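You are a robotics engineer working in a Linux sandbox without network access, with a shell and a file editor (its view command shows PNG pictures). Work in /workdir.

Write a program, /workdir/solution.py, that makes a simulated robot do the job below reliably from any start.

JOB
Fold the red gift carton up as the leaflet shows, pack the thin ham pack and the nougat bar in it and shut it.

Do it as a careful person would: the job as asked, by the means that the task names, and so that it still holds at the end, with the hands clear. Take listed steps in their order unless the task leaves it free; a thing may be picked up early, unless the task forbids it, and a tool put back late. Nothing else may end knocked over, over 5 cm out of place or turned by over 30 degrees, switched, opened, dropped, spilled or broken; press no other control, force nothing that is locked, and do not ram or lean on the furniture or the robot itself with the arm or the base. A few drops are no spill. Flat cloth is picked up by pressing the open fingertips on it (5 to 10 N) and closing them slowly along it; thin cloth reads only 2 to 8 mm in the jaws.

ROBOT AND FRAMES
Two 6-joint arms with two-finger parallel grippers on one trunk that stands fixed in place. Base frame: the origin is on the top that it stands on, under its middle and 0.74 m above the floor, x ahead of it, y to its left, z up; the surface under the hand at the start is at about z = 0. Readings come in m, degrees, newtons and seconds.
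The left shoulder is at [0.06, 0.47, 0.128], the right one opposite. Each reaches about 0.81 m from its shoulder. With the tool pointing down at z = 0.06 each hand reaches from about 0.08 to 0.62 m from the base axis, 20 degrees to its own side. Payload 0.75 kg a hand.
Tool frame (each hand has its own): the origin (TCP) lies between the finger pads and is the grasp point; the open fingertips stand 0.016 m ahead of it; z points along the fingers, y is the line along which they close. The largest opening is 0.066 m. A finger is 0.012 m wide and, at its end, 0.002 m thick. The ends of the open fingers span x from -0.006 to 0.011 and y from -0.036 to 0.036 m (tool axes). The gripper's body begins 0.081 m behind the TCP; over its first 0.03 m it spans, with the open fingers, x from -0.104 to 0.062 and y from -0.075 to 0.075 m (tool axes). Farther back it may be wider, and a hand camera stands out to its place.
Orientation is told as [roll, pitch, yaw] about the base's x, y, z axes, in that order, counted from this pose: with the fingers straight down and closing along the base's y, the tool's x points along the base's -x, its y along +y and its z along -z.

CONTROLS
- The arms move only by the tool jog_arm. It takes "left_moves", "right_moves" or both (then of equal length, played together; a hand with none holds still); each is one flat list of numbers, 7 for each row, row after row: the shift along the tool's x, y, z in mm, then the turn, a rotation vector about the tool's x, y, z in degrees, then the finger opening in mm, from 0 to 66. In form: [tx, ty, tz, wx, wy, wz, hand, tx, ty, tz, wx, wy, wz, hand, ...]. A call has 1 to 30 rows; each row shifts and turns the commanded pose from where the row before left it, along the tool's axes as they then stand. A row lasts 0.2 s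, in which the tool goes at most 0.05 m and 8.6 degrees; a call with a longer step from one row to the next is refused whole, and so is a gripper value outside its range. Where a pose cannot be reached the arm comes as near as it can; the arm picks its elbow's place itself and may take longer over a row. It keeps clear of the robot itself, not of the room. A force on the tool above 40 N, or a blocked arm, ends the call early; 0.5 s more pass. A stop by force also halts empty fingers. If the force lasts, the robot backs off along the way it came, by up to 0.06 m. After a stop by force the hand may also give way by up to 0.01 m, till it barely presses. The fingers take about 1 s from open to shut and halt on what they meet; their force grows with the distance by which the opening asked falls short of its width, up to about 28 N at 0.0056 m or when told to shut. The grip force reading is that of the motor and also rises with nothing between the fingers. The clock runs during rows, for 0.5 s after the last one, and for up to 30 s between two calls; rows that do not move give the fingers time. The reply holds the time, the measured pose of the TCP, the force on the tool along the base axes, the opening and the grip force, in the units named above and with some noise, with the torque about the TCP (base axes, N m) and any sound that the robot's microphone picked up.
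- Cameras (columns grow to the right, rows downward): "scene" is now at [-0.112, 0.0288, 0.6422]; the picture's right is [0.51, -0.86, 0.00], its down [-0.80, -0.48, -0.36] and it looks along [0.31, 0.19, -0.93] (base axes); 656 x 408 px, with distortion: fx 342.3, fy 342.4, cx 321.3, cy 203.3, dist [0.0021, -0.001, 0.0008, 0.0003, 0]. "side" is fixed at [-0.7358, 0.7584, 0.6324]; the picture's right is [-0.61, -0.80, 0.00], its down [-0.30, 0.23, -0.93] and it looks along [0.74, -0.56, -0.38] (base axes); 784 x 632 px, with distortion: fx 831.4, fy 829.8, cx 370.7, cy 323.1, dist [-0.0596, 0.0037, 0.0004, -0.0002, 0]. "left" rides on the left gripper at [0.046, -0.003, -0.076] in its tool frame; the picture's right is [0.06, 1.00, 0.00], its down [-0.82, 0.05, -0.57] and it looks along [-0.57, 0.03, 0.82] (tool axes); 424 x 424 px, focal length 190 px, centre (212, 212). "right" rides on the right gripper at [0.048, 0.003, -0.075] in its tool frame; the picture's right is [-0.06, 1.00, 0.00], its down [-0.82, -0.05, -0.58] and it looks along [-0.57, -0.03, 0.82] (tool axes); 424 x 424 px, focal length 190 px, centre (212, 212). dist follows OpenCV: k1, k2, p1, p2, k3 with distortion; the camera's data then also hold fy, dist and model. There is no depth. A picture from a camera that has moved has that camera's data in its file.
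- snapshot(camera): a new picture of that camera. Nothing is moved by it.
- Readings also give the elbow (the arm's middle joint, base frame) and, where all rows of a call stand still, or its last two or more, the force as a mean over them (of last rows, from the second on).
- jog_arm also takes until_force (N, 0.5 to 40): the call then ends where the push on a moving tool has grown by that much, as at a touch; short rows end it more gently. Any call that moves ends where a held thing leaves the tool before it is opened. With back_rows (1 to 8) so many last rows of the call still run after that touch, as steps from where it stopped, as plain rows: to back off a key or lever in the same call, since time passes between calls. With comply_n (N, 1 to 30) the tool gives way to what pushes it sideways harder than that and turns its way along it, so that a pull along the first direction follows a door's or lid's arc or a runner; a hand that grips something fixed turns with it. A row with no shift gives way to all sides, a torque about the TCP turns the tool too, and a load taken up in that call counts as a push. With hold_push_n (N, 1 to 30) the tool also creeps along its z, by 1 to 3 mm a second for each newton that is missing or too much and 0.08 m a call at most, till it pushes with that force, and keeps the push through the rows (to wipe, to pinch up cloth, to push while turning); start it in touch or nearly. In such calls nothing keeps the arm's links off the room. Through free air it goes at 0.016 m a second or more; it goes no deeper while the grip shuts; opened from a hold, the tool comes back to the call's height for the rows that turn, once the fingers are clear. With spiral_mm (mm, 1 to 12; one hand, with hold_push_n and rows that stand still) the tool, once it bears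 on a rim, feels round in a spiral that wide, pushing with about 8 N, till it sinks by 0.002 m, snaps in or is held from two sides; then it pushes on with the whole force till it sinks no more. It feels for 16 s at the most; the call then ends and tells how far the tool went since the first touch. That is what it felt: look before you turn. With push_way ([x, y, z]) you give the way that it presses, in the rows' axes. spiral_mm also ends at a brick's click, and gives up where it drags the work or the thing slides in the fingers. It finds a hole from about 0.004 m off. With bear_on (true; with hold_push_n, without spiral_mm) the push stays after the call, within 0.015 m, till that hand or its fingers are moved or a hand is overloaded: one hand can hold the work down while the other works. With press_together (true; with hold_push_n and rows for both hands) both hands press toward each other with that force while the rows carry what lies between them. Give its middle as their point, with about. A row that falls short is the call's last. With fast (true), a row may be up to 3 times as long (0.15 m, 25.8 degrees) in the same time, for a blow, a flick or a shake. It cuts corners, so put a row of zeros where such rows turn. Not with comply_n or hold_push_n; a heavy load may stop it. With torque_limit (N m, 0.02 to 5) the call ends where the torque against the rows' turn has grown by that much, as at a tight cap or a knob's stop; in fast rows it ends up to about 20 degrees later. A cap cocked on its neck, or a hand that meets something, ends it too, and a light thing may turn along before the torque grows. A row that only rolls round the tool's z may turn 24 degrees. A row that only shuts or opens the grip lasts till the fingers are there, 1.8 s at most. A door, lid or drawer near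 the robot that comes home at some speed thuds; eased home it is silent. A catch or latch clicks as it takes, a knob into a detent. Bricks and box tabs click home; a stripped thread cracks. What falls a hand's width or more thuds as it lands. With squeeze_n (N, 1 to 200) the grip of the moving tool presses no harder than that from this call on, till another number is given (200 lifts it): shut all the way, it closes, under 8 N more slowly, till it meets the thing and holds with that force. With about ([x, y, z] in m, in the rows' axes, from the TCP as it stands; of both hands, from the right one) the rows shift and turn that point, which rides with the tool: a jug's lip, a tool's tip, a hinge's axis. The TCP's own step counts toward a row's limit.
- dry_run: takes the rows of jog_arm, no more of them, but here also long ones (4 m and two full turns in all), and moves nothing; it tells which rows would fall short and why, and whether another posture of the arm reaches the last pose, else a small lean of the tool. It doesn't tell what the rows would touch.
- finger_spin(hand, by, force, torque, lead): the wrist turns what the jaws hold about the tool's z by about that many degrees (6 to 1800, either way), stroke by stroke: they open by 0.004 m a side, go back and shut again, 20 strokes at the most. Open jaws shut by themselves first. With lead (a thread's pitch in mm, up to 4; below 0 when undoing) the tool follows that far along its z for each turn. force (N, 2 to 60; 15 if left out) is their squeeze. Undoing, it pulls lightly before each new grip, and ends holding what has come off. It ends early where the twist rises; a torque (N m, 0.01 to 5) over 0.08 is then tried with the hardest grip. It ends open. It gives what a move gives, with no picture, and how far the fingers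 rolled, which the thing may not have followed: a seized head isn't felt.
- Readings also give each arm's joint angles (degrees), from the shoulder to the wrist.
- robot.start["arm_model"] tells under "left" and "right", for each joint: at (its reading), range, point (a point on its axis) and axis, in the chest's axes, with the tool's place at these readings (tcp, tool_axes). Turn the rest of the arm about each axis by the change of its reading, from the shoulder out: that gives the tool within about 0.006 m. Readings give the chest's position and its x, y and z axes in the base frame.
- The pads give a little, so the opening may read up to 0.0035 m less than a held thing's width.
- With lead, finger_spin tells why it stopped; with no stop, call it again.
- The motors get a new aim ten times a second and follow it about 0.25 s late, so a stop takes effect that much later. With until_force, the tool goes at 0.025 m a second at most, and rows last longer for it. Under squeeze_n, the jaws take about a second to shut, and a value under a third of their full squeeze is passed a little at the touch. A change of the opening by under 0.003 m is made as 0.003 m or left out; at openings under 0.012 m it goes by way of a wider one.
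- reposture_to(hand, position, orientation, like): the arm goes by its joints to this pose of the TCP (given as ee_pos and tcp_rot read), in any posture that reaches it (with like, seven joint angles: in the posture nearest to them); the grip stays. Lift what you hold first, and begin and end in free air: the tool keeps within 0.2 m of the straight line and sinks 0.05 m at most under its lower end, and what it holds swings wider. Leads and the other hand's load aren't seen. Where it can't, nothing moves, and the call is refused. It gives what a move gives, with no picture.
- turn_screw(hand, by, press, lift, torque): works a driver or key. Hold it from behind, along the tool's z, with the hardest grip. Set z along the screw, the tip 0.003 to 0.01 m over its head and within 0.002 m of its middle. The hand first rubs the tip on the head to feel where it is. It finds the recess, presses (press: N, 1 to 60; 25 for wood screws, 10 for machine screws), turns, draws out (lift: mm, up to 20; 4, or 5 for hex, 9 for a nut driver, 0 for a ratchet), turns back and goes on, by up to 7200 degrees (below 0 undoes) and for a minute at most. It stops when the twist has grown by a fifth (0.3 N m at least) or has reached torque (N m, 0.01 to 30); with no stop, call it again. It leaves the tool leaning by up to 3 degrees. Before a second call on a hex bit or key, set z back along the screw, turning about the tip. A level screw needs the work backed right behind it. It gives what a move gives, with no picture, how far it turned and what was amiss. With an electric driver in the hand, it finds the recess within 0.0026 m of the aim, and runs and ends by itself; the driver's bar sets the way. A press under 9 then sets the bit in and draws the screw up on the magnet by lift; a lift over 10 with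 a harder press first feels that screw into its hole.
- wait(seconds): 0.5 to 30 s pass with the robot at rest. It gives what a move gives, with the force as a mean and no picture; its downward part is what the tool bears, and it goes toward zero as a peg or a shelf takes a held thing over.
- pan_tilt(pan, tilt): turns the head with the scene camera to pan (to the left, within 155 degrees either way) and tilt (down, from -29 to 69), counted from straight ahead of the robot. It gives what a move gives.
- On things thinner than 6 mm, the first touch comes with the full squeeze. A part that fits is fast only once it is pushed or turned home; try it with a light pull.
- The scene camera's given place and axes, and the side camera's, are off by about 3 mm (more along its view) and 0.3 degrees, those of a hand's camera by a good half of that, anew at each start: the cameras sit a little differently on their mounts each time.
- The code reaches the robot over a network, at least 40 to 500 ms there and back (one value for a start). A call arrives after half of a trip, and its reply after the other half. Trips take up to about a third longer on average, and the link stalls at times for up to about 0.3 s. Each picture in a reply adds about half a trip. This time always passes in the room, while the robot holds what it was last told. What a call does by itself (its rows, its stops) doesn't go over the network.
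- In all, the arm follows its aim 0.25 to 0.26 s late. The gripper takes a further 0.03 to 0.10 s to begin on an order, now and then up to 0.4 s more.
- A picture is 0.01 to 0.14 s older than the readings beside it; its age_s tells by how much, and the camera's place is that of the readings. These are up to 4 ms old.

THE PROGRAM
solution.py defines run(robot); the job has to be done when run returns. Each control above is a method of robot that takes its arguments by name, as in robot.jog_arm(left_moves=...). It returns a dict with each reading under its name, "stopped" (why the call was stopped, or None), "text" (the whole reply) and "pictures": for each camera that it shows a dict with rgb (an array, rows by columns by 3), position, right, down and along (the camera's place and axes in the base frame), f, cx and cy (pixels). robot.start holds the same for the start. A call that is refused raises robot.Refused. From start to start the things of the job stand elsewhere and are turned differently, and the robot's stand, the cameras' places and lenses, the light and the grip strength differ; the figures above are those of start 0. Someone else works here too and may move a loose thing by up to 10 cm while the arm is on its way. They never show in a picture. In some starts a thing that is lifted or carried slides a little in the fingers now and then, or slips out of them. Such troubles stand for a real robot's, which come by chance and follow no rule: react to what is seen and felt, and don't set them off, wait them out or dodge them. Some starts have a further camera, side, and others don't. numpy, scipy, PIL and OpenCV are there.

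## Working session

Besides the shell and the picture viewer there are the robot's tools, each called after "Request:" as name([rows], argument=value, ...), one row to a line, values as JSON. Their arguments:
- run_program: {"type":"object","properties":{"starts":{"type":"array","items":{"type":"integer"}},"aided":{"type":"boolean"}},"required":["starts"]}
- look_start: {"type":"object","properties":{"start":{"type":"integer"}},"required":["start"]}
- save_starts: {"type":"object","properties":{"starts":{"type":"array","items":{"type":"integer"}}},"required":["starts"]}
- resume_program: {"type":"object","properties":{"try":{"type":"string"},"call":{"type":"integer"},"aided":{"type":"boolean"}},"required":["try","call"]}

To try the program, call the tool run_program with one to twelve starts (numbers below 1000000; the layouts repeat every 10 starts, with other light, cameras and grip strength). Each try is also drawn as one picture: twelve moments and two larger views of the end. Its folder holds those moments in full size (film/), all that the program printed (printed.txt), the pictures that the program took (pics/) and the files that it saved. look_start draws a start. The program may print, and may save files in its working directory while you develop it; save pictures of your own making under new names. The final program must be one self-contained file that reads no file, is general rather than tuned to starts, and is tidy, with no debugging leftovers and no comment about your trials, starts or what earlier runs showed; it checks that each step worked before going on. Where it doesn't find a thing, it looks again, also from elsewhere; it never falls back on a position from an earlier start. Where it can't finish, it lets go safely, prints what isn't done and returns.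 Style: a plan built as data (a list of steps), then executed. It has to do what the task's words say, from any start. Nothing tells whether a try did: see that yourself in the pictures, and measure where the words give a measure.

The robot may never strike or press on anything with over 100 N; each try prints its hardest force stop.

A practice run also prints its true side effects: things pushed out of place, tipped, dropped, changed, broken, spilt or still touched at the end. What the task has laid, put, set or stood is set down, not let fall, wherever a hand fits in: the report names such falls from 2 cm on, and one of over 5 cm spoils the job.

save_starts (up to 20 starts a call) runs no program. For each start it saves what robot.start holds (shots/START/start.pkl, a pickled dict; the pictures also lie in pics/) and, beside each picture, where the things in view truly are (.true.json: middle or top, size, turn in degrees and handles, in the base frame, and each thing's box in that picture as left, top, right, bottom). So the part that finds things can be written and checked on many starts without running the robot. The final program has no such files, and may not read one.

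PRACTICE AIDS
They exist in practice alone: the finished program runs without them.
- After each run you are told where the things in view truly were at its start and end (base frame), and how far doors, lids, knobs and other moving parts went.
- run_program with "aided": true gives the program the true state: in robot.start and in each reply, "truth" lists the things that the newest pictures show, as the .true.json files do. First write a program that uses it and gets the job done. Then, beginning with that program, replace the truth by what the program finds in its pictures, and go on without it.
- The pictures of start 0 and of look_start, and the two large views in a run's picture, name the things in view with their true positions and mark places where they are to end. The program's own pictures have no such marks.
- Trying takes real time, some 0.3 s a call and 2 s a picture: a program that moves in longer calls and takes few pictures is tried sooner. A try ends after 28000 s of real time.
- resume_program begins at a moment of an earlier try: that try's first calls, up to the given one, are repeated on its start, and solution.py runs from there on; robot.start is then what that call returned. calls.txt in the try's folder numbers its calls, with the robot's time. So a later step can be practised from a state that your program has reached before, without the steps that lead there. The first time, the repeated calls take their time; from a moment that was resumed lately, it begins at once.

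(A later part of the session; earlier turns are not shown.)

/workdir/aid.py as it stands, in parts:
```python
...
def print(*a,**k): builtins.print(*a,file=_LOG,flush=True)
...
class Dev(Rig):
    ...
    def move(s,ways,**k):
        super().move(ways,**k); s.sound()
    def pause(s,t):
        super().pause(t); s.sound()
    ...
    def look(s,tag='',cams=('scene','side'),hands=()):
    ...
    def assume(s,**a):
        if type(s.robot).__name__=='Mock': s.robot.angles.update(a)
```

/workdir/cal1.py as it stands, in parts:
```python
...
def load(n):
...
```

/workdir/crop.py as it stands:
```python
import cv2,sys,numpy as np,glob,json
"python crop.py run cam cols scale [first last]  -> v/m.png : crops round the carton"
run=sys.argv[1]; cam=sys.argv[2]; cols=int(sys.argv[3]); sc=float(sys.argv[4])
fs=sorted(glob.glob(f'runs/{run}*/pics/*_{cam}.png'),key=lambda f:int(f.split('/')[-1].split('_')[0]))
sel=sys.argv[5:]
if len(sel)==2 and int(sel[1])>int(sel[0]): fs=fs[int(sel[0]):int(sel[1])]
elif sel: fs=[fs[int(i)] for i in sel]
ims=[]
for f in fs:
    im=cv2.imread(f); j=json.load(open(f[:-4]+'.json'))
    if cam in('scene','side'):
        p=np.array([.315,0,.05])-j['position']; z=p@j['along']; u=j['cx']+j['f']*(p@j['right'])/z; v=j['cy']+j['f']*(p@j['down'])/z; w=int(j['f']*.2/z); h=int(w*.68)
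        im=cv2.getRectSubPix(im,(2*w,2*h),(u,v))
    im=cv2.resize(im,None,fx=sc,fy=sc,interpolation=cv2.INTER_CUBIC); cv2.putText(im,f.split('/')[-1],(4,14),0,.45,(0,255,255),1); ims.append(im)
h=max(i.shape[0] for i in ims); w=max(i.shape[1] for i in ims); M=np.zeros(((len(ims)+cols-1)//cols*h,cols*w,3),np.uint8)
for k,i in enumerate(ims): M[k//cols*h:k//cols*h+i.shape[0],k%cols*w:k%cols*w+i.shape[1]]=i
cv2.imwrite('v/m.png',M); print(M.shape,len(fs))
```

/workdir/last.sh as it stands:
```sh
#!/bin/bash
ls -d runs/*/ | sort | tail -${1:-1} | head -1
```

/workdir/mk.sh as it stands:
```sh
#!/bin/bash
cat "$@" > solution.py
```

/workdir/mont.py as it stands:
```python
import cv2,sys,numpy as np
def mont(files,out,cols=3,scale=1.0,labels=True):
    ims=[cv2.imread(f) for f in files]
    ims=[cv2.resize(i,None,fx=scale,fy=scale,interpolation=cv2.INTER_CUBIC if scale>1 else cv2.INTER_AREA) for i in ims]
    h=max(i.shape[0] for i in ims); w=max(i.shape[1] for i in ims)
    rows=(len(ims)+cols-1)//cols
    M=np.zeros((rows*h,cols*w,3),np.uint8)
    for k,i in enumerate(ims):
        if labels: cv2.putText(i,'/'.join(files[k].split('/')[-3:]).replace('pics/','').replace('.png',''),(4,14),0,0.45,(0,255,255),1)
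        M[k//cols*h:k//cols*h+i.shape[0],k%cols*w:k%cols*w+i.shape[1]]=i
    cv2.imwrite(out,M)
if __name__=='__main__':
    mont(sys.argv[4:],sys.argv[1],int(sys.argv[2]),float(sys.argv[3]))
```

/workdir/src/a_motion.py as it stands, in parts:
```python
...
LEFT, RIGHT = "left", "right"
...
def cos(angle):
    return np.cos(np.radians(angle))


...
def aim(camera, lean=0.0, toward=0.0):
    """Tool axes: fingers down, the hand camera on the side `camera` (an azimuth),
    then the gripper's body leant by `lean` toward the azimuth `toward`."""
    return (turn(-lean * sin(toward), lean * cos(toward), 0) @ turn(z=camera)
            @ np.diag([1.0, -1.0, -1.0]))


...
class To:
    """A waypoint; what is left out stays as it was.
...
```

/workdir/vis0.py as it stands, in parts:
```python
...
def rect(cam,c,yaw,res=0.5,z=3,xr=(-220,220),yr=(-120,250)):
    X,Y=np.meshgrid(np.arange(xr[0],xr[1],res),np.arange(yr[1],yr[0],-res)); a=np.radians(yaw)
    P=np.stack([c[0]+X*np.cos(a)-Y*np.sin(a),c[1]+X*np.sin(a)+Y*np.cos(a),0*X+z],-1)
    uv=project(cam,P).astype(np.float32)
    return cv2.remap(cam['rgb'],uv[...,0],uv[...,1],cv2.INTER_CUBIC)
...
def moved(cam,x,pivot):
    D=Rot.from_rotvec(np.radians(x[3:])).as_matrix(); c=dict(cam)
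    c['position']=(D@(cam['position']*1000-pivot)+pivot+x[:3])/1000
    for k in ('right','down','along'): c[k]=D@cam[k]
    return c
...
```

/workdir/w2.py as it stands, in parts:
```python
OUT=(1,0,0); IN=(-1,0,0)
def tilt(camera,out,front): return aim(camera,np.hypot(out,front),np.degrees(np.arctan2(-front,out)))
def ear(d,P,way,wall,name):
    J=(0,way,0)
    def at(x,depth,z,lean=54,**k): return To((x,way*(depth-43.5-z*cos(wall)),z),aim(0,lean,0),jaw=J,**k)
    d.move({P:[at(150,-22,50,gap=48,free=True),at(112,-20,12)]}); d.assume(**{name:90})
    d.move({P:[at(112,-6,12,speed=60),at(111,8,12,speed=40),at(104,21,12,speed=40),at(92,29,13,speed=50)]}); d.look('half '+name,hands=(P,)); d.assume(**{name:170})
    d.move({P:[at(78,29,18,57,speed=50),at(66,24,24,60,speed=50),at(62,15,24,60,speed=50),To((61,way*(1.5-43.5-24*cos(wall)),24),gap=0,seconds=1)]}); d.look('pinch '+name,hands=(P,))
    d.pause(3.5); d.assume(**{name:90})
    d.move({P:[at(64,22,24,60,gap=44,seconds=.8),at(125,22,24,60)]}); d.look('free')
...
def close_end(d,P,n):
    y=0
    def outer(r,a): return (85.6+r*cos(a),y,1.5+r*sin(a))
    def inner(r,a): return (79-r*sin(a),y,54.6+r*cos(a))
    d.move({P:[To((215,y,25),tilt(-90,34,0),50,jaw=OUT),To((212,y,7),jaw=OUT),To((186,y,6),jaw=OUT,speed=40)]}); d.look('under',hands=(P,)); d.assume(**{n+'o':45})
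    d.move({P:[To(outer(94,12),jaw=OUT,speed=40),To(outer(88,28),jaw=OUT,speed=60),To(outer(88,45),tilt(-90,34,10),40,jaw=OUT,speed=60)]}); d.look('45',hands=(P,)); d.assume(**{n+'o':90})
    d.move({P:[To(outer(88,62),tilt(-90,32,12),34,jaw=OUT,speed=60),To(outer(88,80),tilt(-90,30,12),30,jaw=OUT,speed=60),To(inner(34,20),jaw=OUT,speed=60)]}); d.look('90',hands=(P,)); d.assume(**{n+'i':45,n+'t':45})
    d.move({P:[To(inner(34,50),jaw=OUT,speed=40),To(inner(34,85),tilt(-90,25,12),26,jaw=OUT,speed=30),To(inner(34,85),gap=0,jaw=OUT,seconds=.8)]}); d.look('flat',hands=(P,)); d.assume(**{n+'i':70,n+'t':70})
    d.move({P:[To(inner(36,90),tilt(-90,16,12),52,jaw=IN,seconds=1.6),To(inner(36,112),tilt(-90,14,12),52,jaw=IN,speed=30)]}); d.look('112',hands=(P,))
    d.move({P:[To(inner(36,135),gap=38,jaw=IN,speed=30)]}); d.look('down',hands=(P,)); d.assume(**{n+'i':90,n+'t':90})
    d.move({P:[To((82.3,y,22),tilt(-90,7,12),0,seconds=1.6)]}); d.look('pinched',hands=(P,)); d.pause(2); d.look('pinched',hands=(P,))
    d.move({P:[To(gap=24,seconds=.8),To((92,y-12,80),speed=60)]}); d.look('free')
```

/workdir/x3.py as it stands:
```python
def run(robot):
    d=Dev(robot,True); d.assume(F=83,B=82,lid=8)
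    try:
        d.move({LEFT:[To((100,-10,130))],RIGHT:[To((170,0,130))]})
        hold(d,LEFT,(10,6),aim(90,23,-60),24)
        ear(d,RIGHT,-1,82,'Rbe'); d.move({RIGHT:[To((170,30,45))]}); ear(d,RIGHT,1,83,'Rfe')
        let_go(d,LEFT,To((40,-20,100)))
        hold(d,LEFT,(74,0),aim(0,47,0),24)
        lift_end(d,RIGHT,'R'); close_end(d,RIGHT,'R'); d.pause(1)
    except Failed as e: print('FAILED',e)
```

View /workdir/v/m.png

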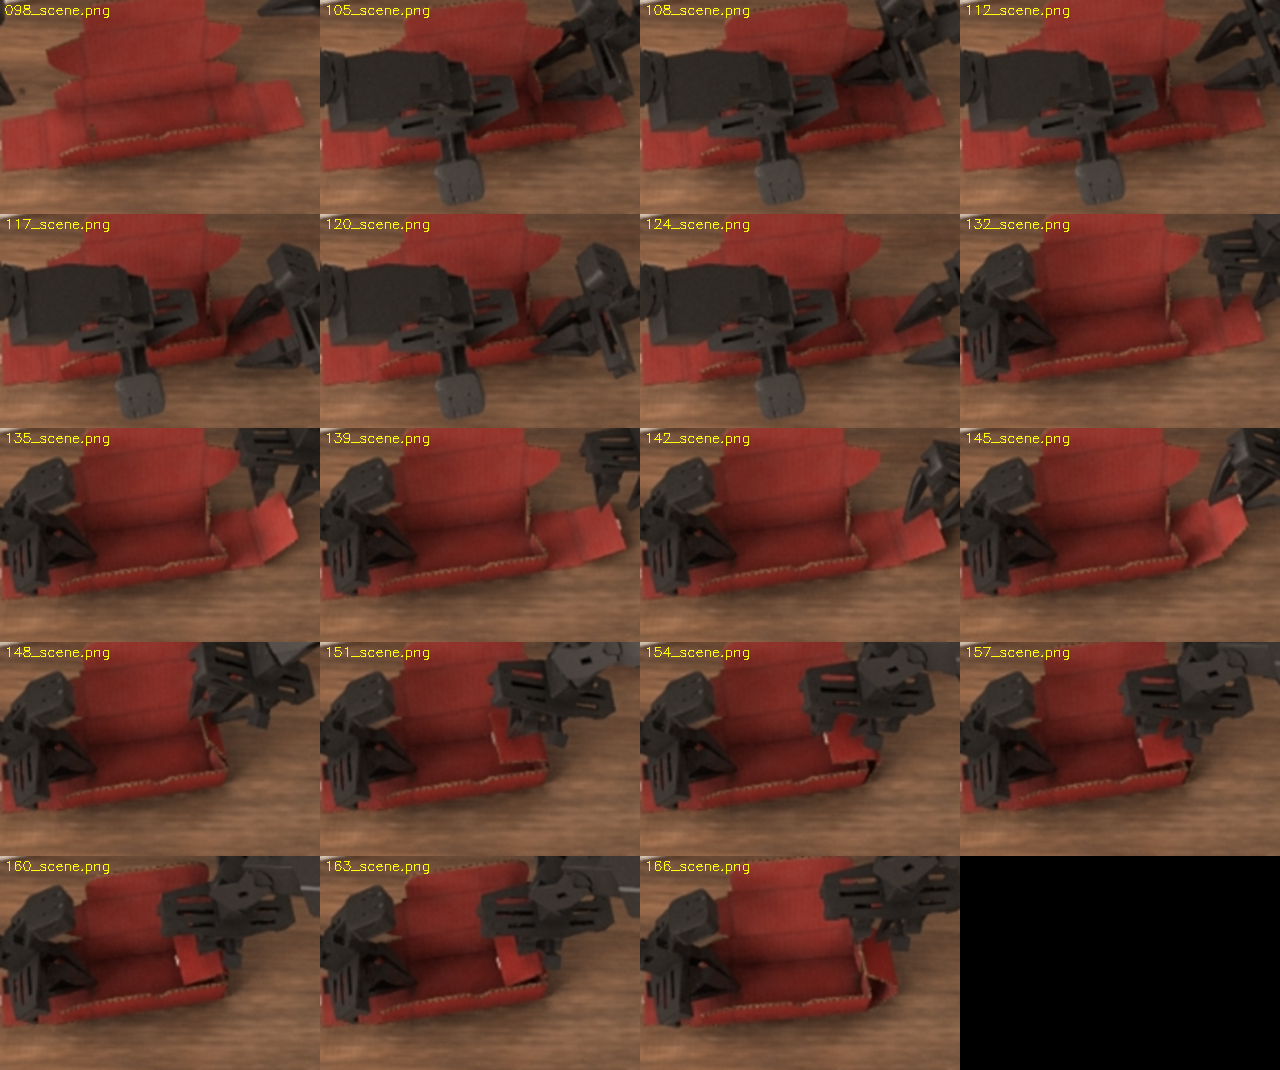

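```bash
cd /workdir && python - <<'EOF'
s=open('w2.py').read()
a=s.index("    d.move({P:[To(inner(34,50)")
s=s[:a]+'''    d.move({P:[To(inner(34,50),jaw=OUT,speed=40),To(inner(34,85),tilt(-90,25,14),26,jaw=OUT,speed=30),To(inner(34,85),gap=0,jaw=OUT,seconds=.8)]}); d.look('flat',hands=(P,)); d.assume(**{n+'i':20,n+'t':55})
    d.move({P:[To(inner(35,70),tilt(-90,3,16),0,speed=60),To(inner(35,70),gap=62,jaw=IN,seconds=1.8)]}); d.look('open',hands=(P,))
    d.move({P:[To(inner(35,76),tilt(-90,24,16),62,jaw=IN,speed=60),To(inner(35,90),gap=49,jaw=IN,seconds=.8)]}); d.look('astride',hands=(P,)); d.assume(**{n+'i':70,n+'t':70})
    d.move({P:[To(inner(35,112),tilt(-90,16,16),44,jaw=IN,speed=30),To(inner(35,135),tilt(-90,10,16),35,jaw=IN,speed=30)]}); d.look('down',hands=(P,)); d.assume(**{n+'i':90,n+'t':90})
    d.move({P:[To((82.3,y,20),tilt(-90,5,16),0,seconds=1.6)]}); d.look('pinched',hands=(P,)); d.pause(2); d.look('pinched',hands=(P,))
    d.move({P:[To(gap=24,seconds=.8),To((87,y-15,80),speed=60)]}); d.look('free')
'''
s=s.replace("To((61,way*(1.5-43.5-24*cos(wall)),24),gap=0,seconds=1)","To((61,way*(5.5-43.5-24*cos(wall)),24),gap=14,seconds=.8)").replace("d.pause(3.5)","d.pause(2)")
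open('w2.py','w').write(s)
EOF
./mk.sh src/a_motion.py aid.py w1.py w2.py x3.py && python geo.py 0 | grep close_end
```

```text
close_end:62 n=9 l.rail/Lw:7@1
close_end:63 n=8 l.rail/Lw:7@1
close_end:64 n=8 l.rail/Lw:7@1
close_end:65 n=11 l.rail/Lw:7@1 r.dummy/tuck:7@7
close_end:66 n=13 l.rail/Lw:7@1 r.dummy/tuck:7@1
close_end:67 n=7 l.rail/Lw:7@1
close_end:68 n=5 l.rail/Lw:7@1 r.dummy/tuck:2@5
close_end:69 n=8 l.rail/Lw:7@1 r.dummy/tuck:2@8
close_end:70 n=10 l.rail/Lw:7@1 r.dummy/tuck:2@1
```

Request:
resume_program(try="032_start0", call=75, aided=true)

```text
start 0: the program ran to its end; ended at 247 s after 73 calls; force stops 0; side effects: gift is still touched; picture: runs/035_start0/film.png
truly, at the start (base frame, m): red gift carton middle [0.316, 0.006, 0.002], turned -80.0 degrees; thin ham pack middle [0.217, 0.285, 0.009], turned -9.0 degrees; red gift carton inside top [0.32, 0.006, 0.003], turned -80.0 degrees; nougat bar middle [0.104, -0.055, 0.008], turned 67.0 degrees; red gift carton right outer wall middle [0.336, -0.105, 0.002], turned to -0.0 degrees (shut 90.0, open 0.0); red gift carton right wall top middle [0.341, -0.135, 0.002], turned to -0.0 degrees (shut 90.0, open 0.0); red gift carton right inner wall middle [0.346, -0.163, 0.002], turned to -0.0 degrees (shut 90.0, open 0.0); red gift carton right back ear middle [0.401, -0.082, 0.002], turned to 0.0 degrees (shut 90.0, open 0.0); red gift carton right front ear middle [0.267, -0.106, 0.002], turned to -0.0 degrees (shut 90.0, open 0.0); red gift carton back wall middle [0.385, 0.018, 0.002], turned to -0.0 degrees (shut 90.0, open 0.0); red gift carton front wall middle [0.247, -0.007, 0.002], turned to 0.0 degrees (shut 90.0, open 0.0); gift box leaflet middle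 [0.626, 0.24, 0.133], turned -75.0 degrees; red gift carton right lid wing middle [0.469, -0.062, 0.002], turned to 0.0 degrees (shut 90.0, open 0.0); red gift carton lid middle [0.452, 0.03, 0.002], turned to -0.0 degrees (shut 90.0, open 0.0); red gift carton left inner wall middle [0.286, 0.174, 0.002], turned to -0.0 degrees (shut 90.0, open 0.0); red gift carton left lid wing middle [0.435, 0.122, 0.002], turned to 0.0 degrees (shut 90.0, open 0.0)
truly, at the end (base frame, m): red gift carton middle [0.317, 0.002, 0.002], turned -80.0 degrees; thin ham pack middle [0.217, 0.285, 0.009], turned -9.0 degrees; red gift carton inside top [0.321, 0.003, 0.003], turned -80.0 degrees; nougat bar middle [0.104, -0.055, 0.008], turned 67.0 degrees; red gift carton left outer wall middle [0.297, 0.113, 0.002], turned to 0.8 degrees (shut 90.0, open 0.0); red gift carton right wall top middle [0.332, -0.079, 0.056], turned to 69.7 degrees (shut 90.0, open 0.0); red gift carton left back ear middle [0.348, 0.11, 0.026], turned to -1.1 degrees (shut 90.0, open 0.0); red gift carton left front ear middle [0.252, 0.093, 0.026], turned to -0.3 degrees (shut 90.0, open 0.0); red gift carton left wall top middle [0.292, 0.143, 0.002], turned to -0.2 degrees (shut 90.0, open 0.0); red gift carton right front ear middle [0.302, -0.084, 0.03], turned to 89.3 degrees (shut 90.0, open 0.0); red gift carton right inner wall middle [0.331, -0.075, 0.031], turned to 108.7 degrees (shut 90.0, open 0.0); red gift carton right outer wall middle [0.333, -0.082, 0.028], turned to 89.7 degrees (shut 90.0, open 0.0); red gift carton right lid wing middle [0.39, -0.079, 0.095], turned to 1.3 degrees (shut 90.0, open 0.0); red gift carton right back ear middle [0.362, -0.073, 0.03], turned to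 89.3 degrees (shut 90.0, open 0.0); red gift carton left inner wall middle [0.287, 0.171, 0.003], turned to 0.8 degrees (shut 90.0, open 0.0); red gift carton left lid wing middle [0.357, 0.104, 0.095], turned to 0.1 degrees (shut 90.0, open 0.0)
truly, parts that move: red gift carton right outer wall turns from 90 (shut) to 0 (open) degrees: -0 at the start, -0 to 89.9 on the way, 89.7 at the end; red gift carton right wall top turns from 90 (shut) to 0 (open) degrees: -0 at the start, -0 to 84.9 on the way, 69.7 at the end; red gift carton right inner wall turns from 90 (shut) to 0 (open) degrees: -0 at the start, -0 to 108.8 on the way, 108.7 at the end; red gift carton right back ear turns from 90 (shut) to 0 (open) degrees: 0 at the start, -1.2 to 158.3 on the way, 89.3 at the end; red gift carton right front ear turns from 90 (shut) to 0 (open) degrees: -0 at the start, -0.4 to 157.8 on the way, 89.3 at the end; red gift carton back wall turns from 90 (shut) to 0 (open) degrees: -0 at the start, -0 to 85.9 on the way, 78.2 at the end; red gift carton front wall turns from 90 (shut) to 0 (open) degrees: 0 at the start, 0 to 87.1 on the way, 78.2 at the end; red gift carton right lid wing turns from 90 (shut) to 0 (open) degrees: 0 at the start, 0 to 1.4 on the way, 1.3 at the end
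```

```bash
cd /workdir && cat $(./last.sh)log.txt; python crop.py 035 scene 4 1.7 12 20
```

```text
start [137.2] lid=8 tuck=1 Lbe=-1 Li=1 Rbe=-1
half Rbe [152.3] F=83 B=85 Rbe=75 moved[1.2 0.8 0. ] |r e[ 3.1  2.1 -1.4] F[ 0.2  3.7 -2.8] w47.1
pinch Rbe [155.7] B=83 Rbe=153 Rw=1 moved[1.2 0.8 0. ] |r e[ 2.3  2.6 -0.8] F[-0.5  5.  -1.8] w12.2
free [161.4] B=78 Rbe=89 moved[1.2 0.8 0. ]
half Rfe [170.2] F=86 Rfe=75 moved[1.2 0.8 0. ] |r e[ 2.4  0.4 -2. ] F[ 3.2 -3.2  1. ] w47.1
pinch Rfe [173.6] F=83 Rfe=158 moved[1.2 0.8 0. ] |r e[ 1.2  0.5 -1.6] F[ 2.6 -2.9  1. ] w12.9
free [179.3] F=78 Rfe=90 moved[1.2 0.8 0. ]
pushed [200.1] moved[ 1.  -0.2  0. ] |r e[-1.3 -0.2 -0.6] F[10.  -5.6  7.2] w40.3
lifted [203.9] Rt=29 Ri=22 moved[1.2 0.8 0. ] |r e[ 1.5  0.5 -2.5] F[ 5.7 -0.1 -0.1] w39.5
released [208.5] Ro=1 Rt=12 Ri=8 moved[1.2 0.8 0. ]
under [211.9] moved[1.2 0.8 0. ] |r e[ 0.9  0.1 -1.9] F[ 2.8 -3.3  0.7] w50.9
45 [215.1] Lo=1 Ro=27 Rt=25 Ri=16 moved[1.2 0.8 0. ] |r e[ 2.1  1.  -1.4] F[-0.   4.5 -1.6] w39.5
90 [218.2] Ro=89 Rt=21 Ri=14 moved[1.2 0.8 0. ] |r e[ 1.6  1.3 -1.5] F[ 3.6 -3.   0.5] w31.2
flat [221.9] Ro=87 Rt=74 Ri=18 moved[1.2 0.8 0. ] |r e[-0.8  1.4  1.4] F[-4.5  3.4  0.6] w0.0
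open [226.2] Ro=83 Rt=72 Ri=16 moved[1.2 0.8 0. ] |r e[-1.7  0.1 -0.3] F[-3.1  2.   0.5] w62.3
astride [229.2] Ro=90 Rt=75 moved[1.2 0.8 0. ] |r e[-1.4  2.3  2.5] F[ 1.6 -1.7  2.1] w49.0
down [232.4] Rt=83 Ri=54 moved[1.2 0.8 0. ] |r e[2.3 2.1 0.6] F[ 7.5 -3.8  3.5] w27.0
pinched [235.5] Rfe=89 Ro=89 Ri=83 moved[1.2 0.8 0. ] |r e[-3.2  3.2  5.7] F[ 3.3 -2.9  5.3] w15.6
pinched [239.1] Rt=81 Ri=86 moved[1.2 0.8 0. ] |r e[-2.9  3.3  5.8] F[ 4.9 -2.9  6.7] w14.8
free [243.9] Rt=70 Ri=109 moved[1.2 0.8 0. ]
(428, 1280, 3) 8
```

View /workdir/v/m.png

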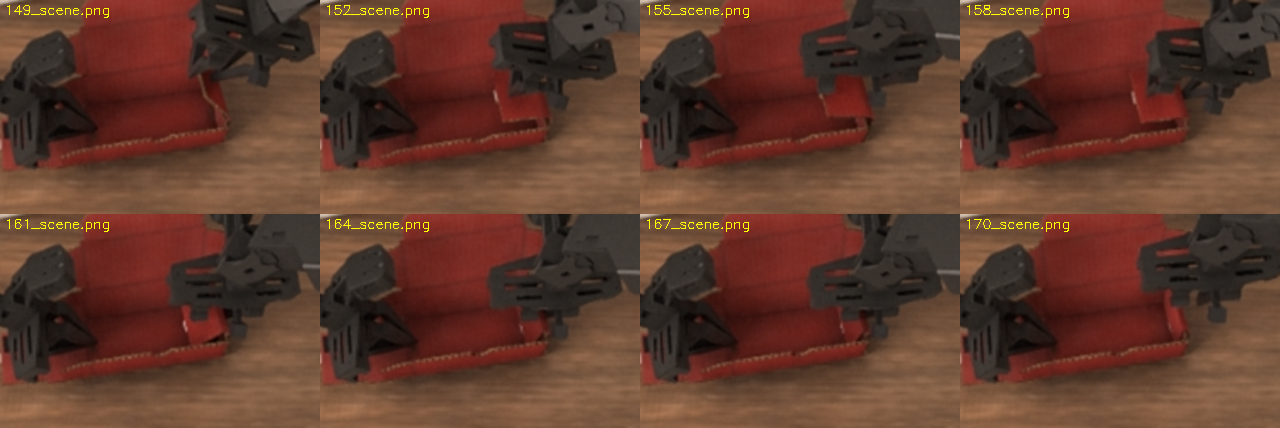

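```bash
cd /workdir && tail -22 runs/035_start0/calls.txt | cut -c1-200; cat runs/035_start0/printed.txt | head; python mont.py v/m.png 2 1.5 $(ls runs/035_start0/pics/*side.png | tail -4) && python crop.py 035 side 2 2.2 16 20
```

```text
127 221.9 s jog_arm
128 222.2 s snapshot
129 222.6 s snapshot
130 226.2 s jog_arm
131 226.4 s snapshot
132 226.9 s snapshot
133 229.2 s jog_arm
134 229.5 s snapshot
135 229.9 s snapshot
136 232.4 s jog_arm
137 232.6 s snapshot
138 233.0 s snapshot
139 235.5 s jog_arm
140 235.8 s snapshot
141 236.2 s snapshot
142 239.1 s wait
143 239.4 s snapshot
144 239.8 s snapshot
145 243.9 s jog_arm
146 244.2 s snapshot
147 244.6 s snapshot
148 246.5 s wait
(696, 1030, 3) 4
```

View /workdir/v/m.png

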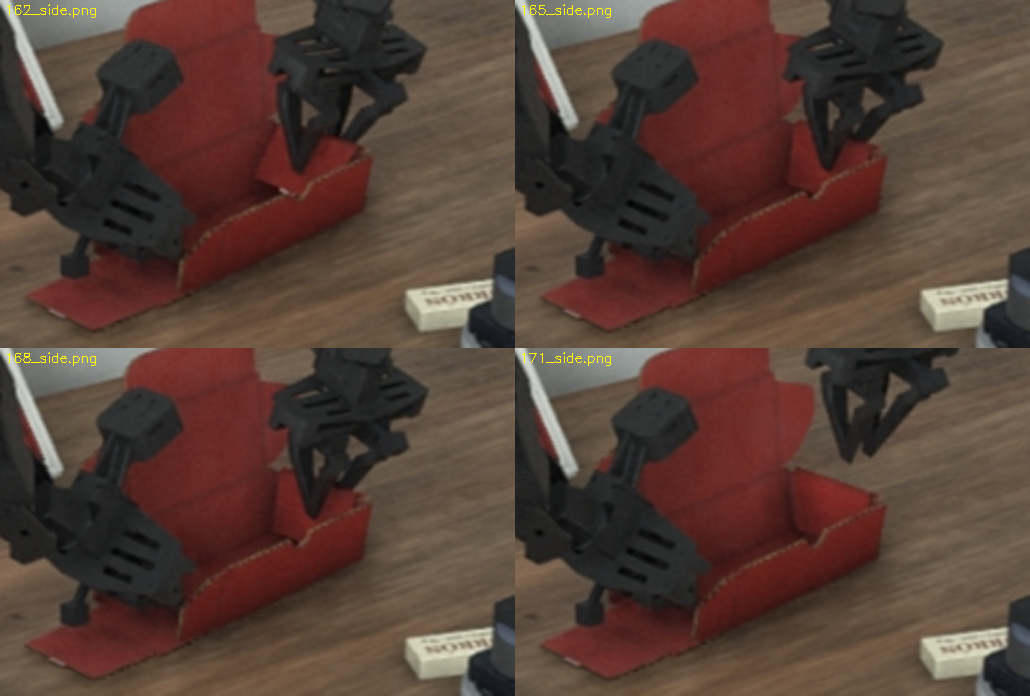

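```bash
cd /workdir && cat > x4.py <<'EOF'
def run(robot):
    d=Dev(robot,True); d.assume(F=80,B=80,lid=8,Rfe=90,Rbe=90,Ro=90,Rt=90,Ri=90)
    try:
        d.move({LEFT:[To((100,-10,130))],RIGHT:[To((120,-30,130))]})
        d.move({LEFT:[To((-10,-20,70),aim(180+10,10,-30),66,free=True)]}); d.look('see',cams=('left','scene'))
        d.move({LEFT:[To((100,-10,150),aim(0,30,0),66,free=True)]})
        d.move({RIGHT:[To((82.3,-12,90),tilt(-90,0,16),30),To((82.3,0,12),speed=60),To(gap=0,seconds=1.4)]}); print(d.reading['text']); d.look('pinch',hands=(RIGHT,))
        d.move({RIGHT:[To((82.3,0,4),speed=10)]}); print(d.reading['text']); d.look('pressed',hands=(RIGHT,))
        d.move({RIGHT:[To(gap=30,seconds=1),To((82.3,-15,90))]}); d.look('free')
        d.move({RIGHT:[To((82.3,-2,70),gap=0),To((82.3,0,56),speed=30),To(push=(0,0,-15),seconds=1)]}); print(d.reading['text']); d.look('top pressed',hands=(RIGHT,))
        d.move({RIGHT:[To((120,-30,130),push=(0,0,0))]}); d.look('free')
        d.move({LEFT:[To((-10,-20,70),aim(180+10,10,-30),66,free=True)]}); d.look('see',cams=('left','scene'))
    except Failed as e: print('FAILED',e)
EOF
./mk.sh src/a_motion.py aid.py w1.py w2.py x4.py && python geo.py 0
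```

```text
run:75 n=17 l.rail/tuck:-1@13 l.cam/r.rail:-4@13 l.cam/r.fingerA:-9@17
run:76 n=34 l.rail/tuck:-1@3 l.cam/r.fingerA:-7@1 l.cam/r.rail:-3@3 l.rail/r.rail:3@9
run:77 n=17 r.dummy/tuck:-1@11 r.dummy/lid:5@11 r.dummy/Rw:6@11
run:78 n=4 r.dummy/lid:-0@4 r.dummy/tuck:-1@1 r.dummy/Rw:2@4
run:79 n=9 r.dummy/lid:-0@1 r.dummy/tuck:-1@1 r.dummy/Rw:2@1
run:80 n=9 r.dummy/tuck:5@5
run:82 n=34 l.rail/r.rail:7@23 l.rail/tuck:-1@31 l.cam/r.rail:-5@29
mock ok 13 calls 42 s
```

```bash
cd /workdir && sed -i 's/To((-10,-20,70),aim(180+10,10,-30),66,free=True)/To((0,-25,62),aim(-20,12,-40),66,free=True)/g; s/RIGHT:\[To((120,-30,130))\]/RIGHT:[To((170,-30,130))]/; s/To((120,-30,130),push/To((170,-30,130),push/; s/tilt(-90,0,16),30)/tilt(-90,0,22),30)/' x4.py && ./mk.sh src/a_motion.py aid.py w1.py w2.py x4.py && python geo.py 0
```

```text
run:75 n=11 l.rail/tuck:4@9 l.dummy/r.rail:-17@11 l.dummy/r.fingerA:-2@11
run:76 n=20 l.dummy/r.fingerA:4@1 l.dummy/r.rail:-11@1 l.rail/tuck:0@7
run:77 n=18 r.dummy/tuck:-1@13
run:78 n=4 r.dummy/tuck:-1@4 r.dummy/lid:7@4 r.dummy/Rw:8@4
run:79 n=9 r.dummy/lid:7@1 r.dummy/tuck:-1@1 r.dummy/Rw:8@1
run:82 n=20 l.rail/tuck:0@13 l.dummy/r.rail:-8@20
mock ok 11 calls 34 s
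```

```bash
cd /workdir && sed -i 's/To((170,-30,130)/To((230,-40,120)/g' x4.py && ./mk.sh src/a_motion.py aid.py w1.py w2.py x4.py && python geo.py 0
```

```text
run:75 n=11 l.rail/tuck:4@9
run:76 n=20 l.rail/tuck:0@7
run:77 n=20 r.dummy/tuck:-1@15
run:78 n=4 r.dummy/tuck:-1@4 r.dummy/lid:7@4 r.dummy/Rw:8@4
run:79 n=9 r.dummy/lid:7@1 r.dummy/tuck:-1@1 r.dummy/Rw:8@1
run:82 n=20 l.rail/tuck:0@13
mock ok 11 calls 35 s
```

Request:
resume_program(try="035_start0", call=148, aided=true)

```text
start 0: the program ran to its end; ended at 268 s after 10 calls; force stops 1, the hardest at 40 N; side effects: gift right inner is still touched; picture: runs/036_start0/film.png
truly, at the start (base frame, m): red gift carton middle [0.316, 0.006, 0.002], turned -80.0 degrees; thin ham pack middle [0.217, 0.285, 0.009], turned -9.0 degrees; red gift carton inside top [0.32, 0.006, 0.003], turned -80.0 degrees; nougat bar middle [0.104, -0.055, 0.008], turned 67.0 degrees; red gift carton right outer wall middle [0.336, -0.105, 0.002], turned to -0.0 degrees (shut 90.0, open 0.0); red gift carton right wall top middle [0.341, -0.135, 0.002], turned to -0.0 degrees (shut 90.0, open 0.0); red gift carton right inner wall middle [0.346, -0.163, 0.002], turned to -0.0 degrees (shut 90.0, open 0.0); red gift carton right back ear middle [0.401, -0.082, 0.002], turned to 0.0 degrees (shut 90.0, open 0.0); red gift carton right front ear middle [0.267, -0.106, 0.002], turned to -0.0 degrees (shut 90.0, open 0.0); red gift carton back wall middle [0.385, 0.018, 0.002], turned to -0.0 degrees (shut 90.0, open 0.0); red gift carton front wall middle [0.247, -0.007, 0.002], turned to 0.0 degrees (shut 90.0, open 0.0); gift box leaflet middle [0.626, 0.24, 0.133], turned -75.0 degrees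; red gift carton right lid wing middle [0.469, -0.062, 0.002], turned to 0.0 degrees (shut 90.0, open 0.0); red gift carton lid middle [0.452, 0.03, 0.002], turned to -0.0 degrees (shut 90.0, open 0.0); red gift carton left inner wall middle [0.286, 0.174, 0.002], turned to -0.0 degrees (shut 90.0, open 0.0); red gift carton left lid wing middle [0.435, 0.122, 0.002], turned to 0.0 degrees (shut 90.0, open 0.0)
truly, at the end (base frame, m): red gift carton middle [0.329, 0.019, 0.002], turned -79.0 degrees; thin ham pack middle [0.217, 0.285, 0.009], turned -9.0 degrees; red gift carton inside top [0.333, 0.02, 0.003], turned -79.0 degrees; nougat bar middle [0.104, -0.055, 0.008], turned 67.0 degrees; red gift carton right inner wall middle [0.348, -0.075, 0.052], turned to 62.5 degrees (shut 90.0, open 0.0); red gift carton right front ear middle [0.315, -0.068, 0.03], turned to 90.3 degrees (shut 90.0, open 0.0); red gift carton right wall top middle [0.353, -0.101, 0.043], turned to 59.0 degrees (shut 90.0, open 0.0); red gift carton right outer wall middle [0.35, -0.084, 0.021], turned to 45.4 degrees (shut 90.0, open 0.0); red gift carton right back ear middle [0.376, -0.056, 0.03], turned to 90.0 degrees (shut 90.0, open 0.0); red gift carton right lid wing middle [0.404, -0.061, 0.095], turned to 1.3 degrees (shut 90.0, open 0.0); red gift carton front wall middle [0.281, 0.009, 0.027], turned to 77.5 degrees (shut 90.0, open 0.0); red gift carton left lid wing middle [0.369, 0.122, 0.095], turned to 0.1 degrees (shut 90.0, open 0.0); red gift carton lid middle [0.387, 0.03, 0.095], turned to 7.5 degrees (shut 90.0, open 0.0); red gift carton back wall middle [0.378, 0.029, 0.028], turned to 77.5 degrees (shut 90.0, open 0.0); red gift carton tuck flap middle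 [0.392, 0.031, 0.16], turned to 1.2 degrees (shut 90.0, open 0.0); red gift carton left front ear middle [0.262, 0.109, 0.026], turned to -0.3 degrees (shut 90.0, open 0.0)
truly, parts that move: red gift carton right outer wall turns from 90 (shut) to 0 (open) degrees: -0 at the start, -0 to 89.9 on the way, 45.4 at the end; red gift carton right wall top turns from 90 (shut) to 0 (open) degrees: -0 at the start, -0 to 84.9 on the way, 59 at the end; red gift carton right inner wall turns from 90 (shut) to 0 (open) degrees: -0 at the start, -0 to 108.8 on the way, 62.5 at the end; red gift carton right back ear turns from 90 (shut) to 0 (open) degrees: 0 at the start, -1.2 to 158.3 on the way, 90 at the end; red gift carton right front ear turns from 90 (shut) to 0 (open) degrees: -0 at the start, -0.4 to 157.8 on the way, 90.3 at the end; red gift carton back wall turns from 90 (shut) to 0 (open) degrees: -0 at the start, -0 to 85.9 on the way, 77.5 at the end; red gift carton front wall turns from 90 (shut) to 0 (open) degrees: 0 at the start, 0 to 87.1 on the way, 77.5 at the end; red gift carton right lid wing turns from 90 (shut) to 0 (open) degrees: 0 at the start, 0 to 1.4 on the way, 1.3 at the end
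```

```bash
cd /workdir && grep -v "^left_\|^chest\|^head\|elbow\|joint an\|tcp_rot" $(./last.sh)log.txt; python crop.py 036 left 2 1.5
```

```text
start [248.5] B=78 Lbe=-1 Lo=1 Li=1 Rfe=87 Rbe=87 Ro=50 Ri=63 Rw=1
see [258.1] F=78 lid=8 tuck=1 moved[-1.   0.2  0. ]
FAILED a move was stopped: stopped in row 14 (right hand): the force on the tool passed its limit at 40 N (the readings are from after the stop); the commanded pose is now the measured one
(636, 1272, 3) 1
```

View /workdir/v/m.png

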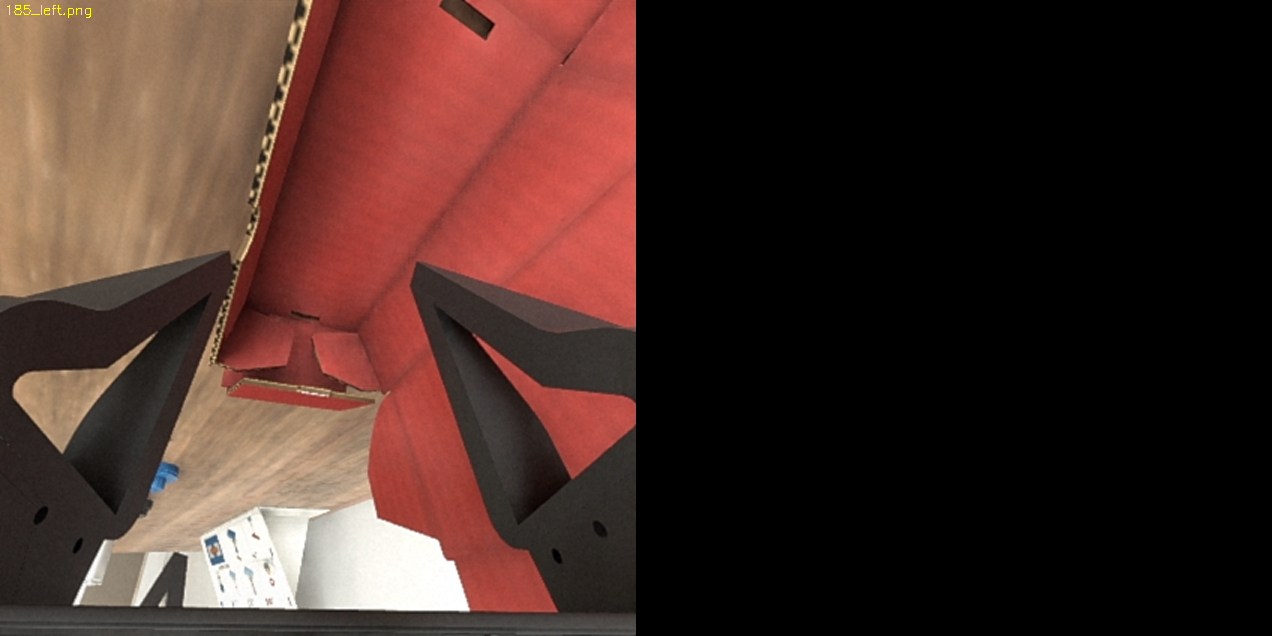

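```bash
cd /workdir && cat vis0.py; ls runs/027_start0/pics | head -60 | tr '\n' ' '
```

```text
import numpy as np, cv2
def project(cam,P):
    d=np.asarray(P,float)-cam['position']*1000
    z=d@cam['along']; x=d@cam['right']/z; y=d@cam['down']/z
    if 'dist' in cam:
        k1,k2,p1,p2,k3=cam['dist']; r=x*x+y*y; g=1+r*(k1+r*(k2+r*k3))
        x,y=x*g+2*p1*x*y+p2*(r+2*x*x),y*g+p1*(r+2*y*y)+2*p2*x*y
    return np.stack([cam['cx']+cam['f']*x,cam['cy']+cam.get('fy',cam['f'])*y],-1)
def rect(cam,c,yaw,res=0.5,z=3,xr=(-220,220),yr=(-120,250)):
    X,Y=np.meshgrid(np.arange(xr[0],xr[1],res),np.arange(yr[1],yr[0],-res)); a=np.radians(yaw)
    P=np.stack([c[0]+X*np.cos(a)-Y*np.sin(a),c[1]+X*np.sin(a)+Y*np.cos(a),0*X+z],-1)
    uv=project(cam,P).astype(np.float32)
    return cv2.remap(cam['rgb'],uv[...,0],uv[...,1],cv2.INTER_CUBIC)
from scipy.spatial.transform import Rotation as Rot
from scipy.optimize import least_squares
from scipy.ndimage import map_coordinates
HALF=[(10,-96.3),(82,-96.3),(98,-94),(122,-80),(122.5,-52),(118,-47),None,(124,-45),(139,-45),None,(141,-41),(146,-41),(197,-38),(197,-10),None,(197,10),(197,38),(146,41),(141,41),None,(139,45),(124,45),None,(118,47),(122.5,52),(122,80),(98,94),(86,96),None,(85,101),(100,113),(112,128),(118,140),(118,160),(76,174),None,(70,183),(69,210),(63,223),(55,227),(0,227)]
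def outline(step=4):
    P=[];N=[]
    for a,b in zip(HALF,HALF[1:]):
        if a is None or b is None: continue
        a=np.array(a,float);b=np.array(b,float);L=np.linalg.norm(b-a);n=max(1,int(L/step));t=(b-a)/L
        for i in range(n):
            p=a+(b-a)*(i+.5)/n
            for s in (1,-1): P.append([s*p[0],p[1],3.]);N.append([s*t[1],-t[0],0])
    return np.array(P),np.array(N)
def redness(rgb):
    f=cv2.GaussianBlur(rgb.astype(np.float32),(0,0),0.7)
    return (f[...,0]-f[...,1])/(f[...,0]+f[...,1]+10)
def moved(cam,x,pivot):
    D=Rot.from_rotvec(np.radians(x[3:])).as_matrix(); c=dict(cam)
    c['position']=(D@(cam['position']*1000-pivot)+pivot+x[:3])/1000
    for k in ('right','down','along'): c[k]=D@cam[k]
    return c
def fitcam(cam,c,Rc,pivot,x0=None,ranges=(25,15,8,4,3,3)):
    P,N=outline(); P=P@Rc.T+c; N=N@Rc.T; r=redness(cam['rgb']); x=np.zeros(6) if x0 is None else x0
    H,W=r.shape
    for rg in ranges:
        cm=moved(cam,x,pivot); uv=project(cm,P); T=np.cross([0,0,1],N)
        t=project(cm,P+T)-uv; n=np.stack([t[:,1],-t[:,0]],1); n/=np.linalg.norm(n,axis=1)[:,None]; n*=np.sign(np.sum(n*(project(cm,P+N)-uv),1))[:,None]
        s=np.arange(-rg-3,rg+3.1,0.5); Q=uv[:,None]+n[:,None]*s[None,:,None]
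        v=map_coordinates(r,[Q[...,1],Q[...,0]],order=1,cval=np.nan)
        a,b=v[:,:-8],v[:,8:]; g=np.where((a>0.3)&(b>0.06)&(b<0.3),a-b,0); g=np.nan_to_num(g)
        k=(g*np.exp(-(s[4:-4]/rg/1.5)**2)).argmax(1); ok=(g[np.arange(len(k)),k]>0.12)&((P-cm['position']*1000)@cm['along']>20)
        q=[]
        for i in np.where(ok)[0]:
            w=v[i,k[i]:k[i]+9]; f=np.clip((w-w[-1])/(w[0]-w[-1]),0,1); q.append(uv[i]+n[i]*(s[k[i]]+(f.sum()-.5)*.5))
        q=np.array(q)
        fun=lambda x: np.r_[np.sum((project(moved(cam,x,pivot),P[ok])-q)*n[ok],1),x[:3]/20,x[3:]/6]
        x=least_squares(fun,x,loss='cauchy',f_scale=max(0.7,rg/5)).x
    return x,np.median(np.abs(fun(x))),ok.sum(),project(moved(cam,x,pivot),P),ok,q
000_left.json 000_left.png 000_right.json 000_right.png 000_scene.json 000_scene.png 000_side.json 000_side.png 002_scene.json 002_scene.png 006_right.json 006_right.png 010_right.json 010_right.png 012_right.json 012_right.png 015_right.json 015_right.png 018_right.json 018_right.png 020_right.json 020_right.png 023_right.json 023_right.png 025_right.json 025_right.png 028_right.json 028_right.png 030_right.json 030_right.png 033_right.json 033_right.png 035_right.json 035_right.png 038_right.json 038_right.png 041_right.json 041_right.png 043_right.json 043_right.png 046_right.json 046_right.png 048_right.json 048_right.png 051_right.json 051_right.png 053_right.json 053_right.png 056_right.json 056_right.png 058_right.json 058_right.png 061_right.json 061_right.png 066_left.json 066_left.png 069_left.json 069_left.png 072_left.json 072_left.png 
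```

```bash
cd /workdir && cat cal1.py cal2.py; cat runs/027_start0/solution.py | tail -25
```

```text
import pickle,numpy as np,os,sys
from kin import *
from vis0 import *
np.set_printoptions(precision=2,suppress=True,linewidth=200)
R0=np.diag([-1.,1,-1])
rv=lambda v:Rot.from_rotvec(np.radians(v)).as_matrix()
lg=lambda R:np.degrees(Rot.from_matrix(R).as_rotvec())
c=np.array([316,6,0.]);Rc=rv([0,0,-80])
def load(n):
    f=f'/tmp/cal{n}.pkl'
    if os.path.exists(f): return pickle.load(open(f,'rb'))
    out,T,sc,am=pickle.load(open(f'runs/027_start{n}/cal.pkl','rb')); D=[]
    for h,r,cam in out:
        p=np.array(r[h+'_ee_pos'])*1000;R=Rot.from_euler('xyz',r[h+'_tcp_rot'],degrees=True).as_matrix()@R0
        q=ik(h,p,R,qread(h,r[h+'_joint angles']))
        try: x,res,nn,*_=fitcam(cam,c,Rc,p,ranges=(30,20,12,6,3,3))
        except Exception as e: continue
        m=moved(cam,x,p); A=lambda k:np.column_stack([k['right'],k['down'],k['along']])
        D.append(dict(h=h,q=q,p=p,R=R,x=x,res=res,n=nn,cp=m['position']*1000,cR=A(m),mp=R.T@(cam['position']*1000-p),mR=R.T@A(cam),cam=cam))
    pickle.dump(D,open(f,'wb')); return D
if __name__=='__main__':
  for n in (0,10,20):
    D=load(n)
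    for d in D[::4]: print(n,d['h'],np.degrees(d['q']).round(),d['x'],round(d['res'],2),d['n'],d['mp'])
from cal1 import *
from scipy.optimize import least_squares
def grav(h,q):
    p,R,ax,o=fk(h,q,True); w=o[3]; e=o[2]; s=o[0]
    M=[(0.7,(s+e)/2,1),(0.5,(e+w)/2,2),(0.35,w-(w-e)*.15,3),(0.25,w+R[:,2]*40,4),(0.6,p-R[:,2]*105+R[:,0]*-25,5)]
    return np.array([sum(m*9.81*np.cross((c-o[j])/1000,[0,0,-1])@ax[j] for m,c,k in M if k>=j) for j in range(6)])
def fitset(D,use,verbose=True):
    mp=np.mean([d['mp'] for d in D],0); mR=Rot.from_matrix([d['mR'] for d in D]).mean().as_matrix(); h=D[0]['h']
    for d in D:
        cam=d['cam']; R=np.column_stack([cam['right'],cam['down'],cam['along']])@mR.T; u,_,v=np.linalg.svd(R); R=u@v
        d['q2']=ik(h,cam['position']*1000-R@mp,R,d['q']); d['g']=grav(h,d['q2'])
    sig=np.r_[[3]*6,[0,1,1,3,3,0] if 'g' in use else [0]*6,[3]*3,[.5]*3 if 'm' in use else [0]*3,[2,2,0,0,0,.6] if 'b' not in use else [5,5,5,1,1,1],[0.3 if 's' in use else 0]*6,[3 if 'l' in use else 0]*4]+1e-6
    def res(u):
        x=u*sig; o=[]
        for d in D:
            q=d['q2']+np.radians(x[:6]+x[6:12]*d['g']+x[24:30]*np.tanh(d['g']/[1,.3,.3,.05,.05,.02])); p,R,ax,org=fk(h,q,True)
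            p=p+x[30]*(org[2]-org[1])/300+x[31]*(org[3]-org[2])/300+x[32]*R[:,2]
            B=rv(x[21:24]); p=B@(p-c)+c+x[18:21]; R=B@R
            cp=p+R@(mp+x[12:15]); cR=R@rv(x[15:18])@mR
            dR=lg(d['cR']@cR.T); lever=cR[:,2]*cp[2]/-cR[2,2]
            o+=[*(d['cp']-cp+np.cross(np.radians(dR),lever*.7)),*(dR*3)]
        return np.r_[o,u*.5]
    r=least_squares(res,np.zeros(len(sig)),loss='soft_l1'); x=r.x*sig; e=r.fun[:6*len(D)].reshape(-1,6)
    if verbose: print(use.ljust(5),h,'rms',np.sqrt((e**2).mean(0))/[1,1,1,3,3,3],'off',x[:6],'g',x[7:11],'mount',x[12:18],'base',x[18:24],*(('s',x[25:30]) if 's' in use else ()),*(('l',x[30:33]) if 'l' in use else ()))
    return x
if __name__=='__main__':
  for use in sys.argv[1:]:
    for h in ('left','right'):
      for n in (0,10,20):
        fitset([d for d in load(n) if d['h']==h and d['n']>130 and d['res']<.4],use)
    d=Car(robot); d.take(robot.pan_tilt(pan=0,tilt=58)); d.verb=False
    rng=np.random.default_rng(1); out=[]; sc=d.snap('scene')['scene']
    park={'left':[-230,0,220],'right':[230,0,220]}
    for h,s,az in (('right',1,180),('left',-1,0)):
        oth='left' if h=='right' else 'right'
        d.mv(**{oth:[dict(p=[-s*300,-20,200])]})
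        n=0
        while n<22:
            R=tool(az+rng.uniform(-50,50),rng.uniform(0,50),rng.uniform(-130,130))
            aim=np.array([s*rng.uniform(0,110),rng.uniform(-40,120),0])
            look=R@[-.57,0,.82]; look=unit(look+R@[.45,0,.3])
            if look[2]>-.55: continue
            z=rng.uniform(140,260); c=aim+look*(z/look[2]); p=c-R@[46-3,0,-76-16]
            if p[2]<45: continue
            try: d.mv(**{h:[dict(p=p,R=R,o=66),dict(n=2)]})
            except RuntimeError: continue
            out.append((h,{k:v for k,v in d.last.items() if k.startswith(h)},d.snap(h)[h])); n+=1
        d.mv(**{h:[dict(p=[s*200,0,150],R=tool(az,20,0))]})
    save((out,d.T,sc,robot.start.get('arm_model')),'cal.pkl')
    d.mv(left=[dict(p=[-60,0,60],R=tool(0,20,0),o=0)]); d.mv(left=[dict(p=[-60,0,15])],fix=1)
    for f in (3,8):
        p=d.tg['left'][0]; d.mv(left=[dict(p=[p[0],p[1],7]),dict(F=[0,0,-f],n=2)]); st(d,'left','down',0); d.snap('scene')
        d.mv(left=[dict(p=[p[0],p[1]-40,7],n=8)]); d.snap('scene'); st(d,'left','drag',0)
        d.mv(left=[dict(p=[p[0]+30,p[1]-40,7],n=8)]); d.snap('scene'); st(d,'left','drag',0)
        d.mv(left=[dict(p=[p[0],p[1],7],n=8)]); d.snap('scene'); st(d,'left','drag',0)
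```

```bash
cd /workdir && cat > tmpl.py <<'EOF'
from cal1 import *
acc=[]
for n in (0,10,20):
    for d in load(n):
        if d['n']>130 and d['res']<.4 and d['cp'][2]<230:
            m=moved(d['cam'],d['x'],d['p']); im=rect(m,c,-80,res=.25,xr=(-210,210),yr=(-110,240)).astype(np.float32)
            bad=(im.max(2)<60); bad=cv2.dilate(bad.astype(np.uint8),np.ones((9,9)))>0
            im[bad]=np.nan; acc.append(im.astype(np.float16))
print(len(acc)); A=np.array(acc)
M=np.nan_to_num(np.concatenate([np.nanmedian(A[:,i:i+100].astype(np.float32),0) for i in range(0,A.shape[1],100)])).astype(np.uint8)
cv2.imwrite('v/blank.png',M[...,::-1])
def crop(x0,x1,y0,y1,s):
    im=cv2.resize(M[int((240-y1)*4):int((240-y0)*4),int((x0+210)*4):int((x1+210)*4),::-1],None,fx=s,fy=s,interpolation=cv2.INTER_CUBIC)
    for x in range(x0,x1):
        if x%5==0: cv2.line(im,(int((x-x0)*4*s+s/2),0),(int((x-x0)*4*s+s/2),8),(0,255,255))
        if x%10==0: cv2.putText(im,str(x),(int((x-x0)*4*s)-10,22),0,.4,(0,255,255))
    for y in range(y0,y1):
        if y%10==0: cv2.line(im,(0,int((y1-y)*4*s)),(8,int((y1-y)*4*s)),(0,255,255)); cv2.putText(im,str(y),(10,int((y1-y)*4*s)+4),0,.4,(0,255,255))
    return im
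cv2.imwrite('v/m.png',crop(55,208,-20,110,2))
EOF
python tmpl.py 2>/dev/null
```

```text
75
```

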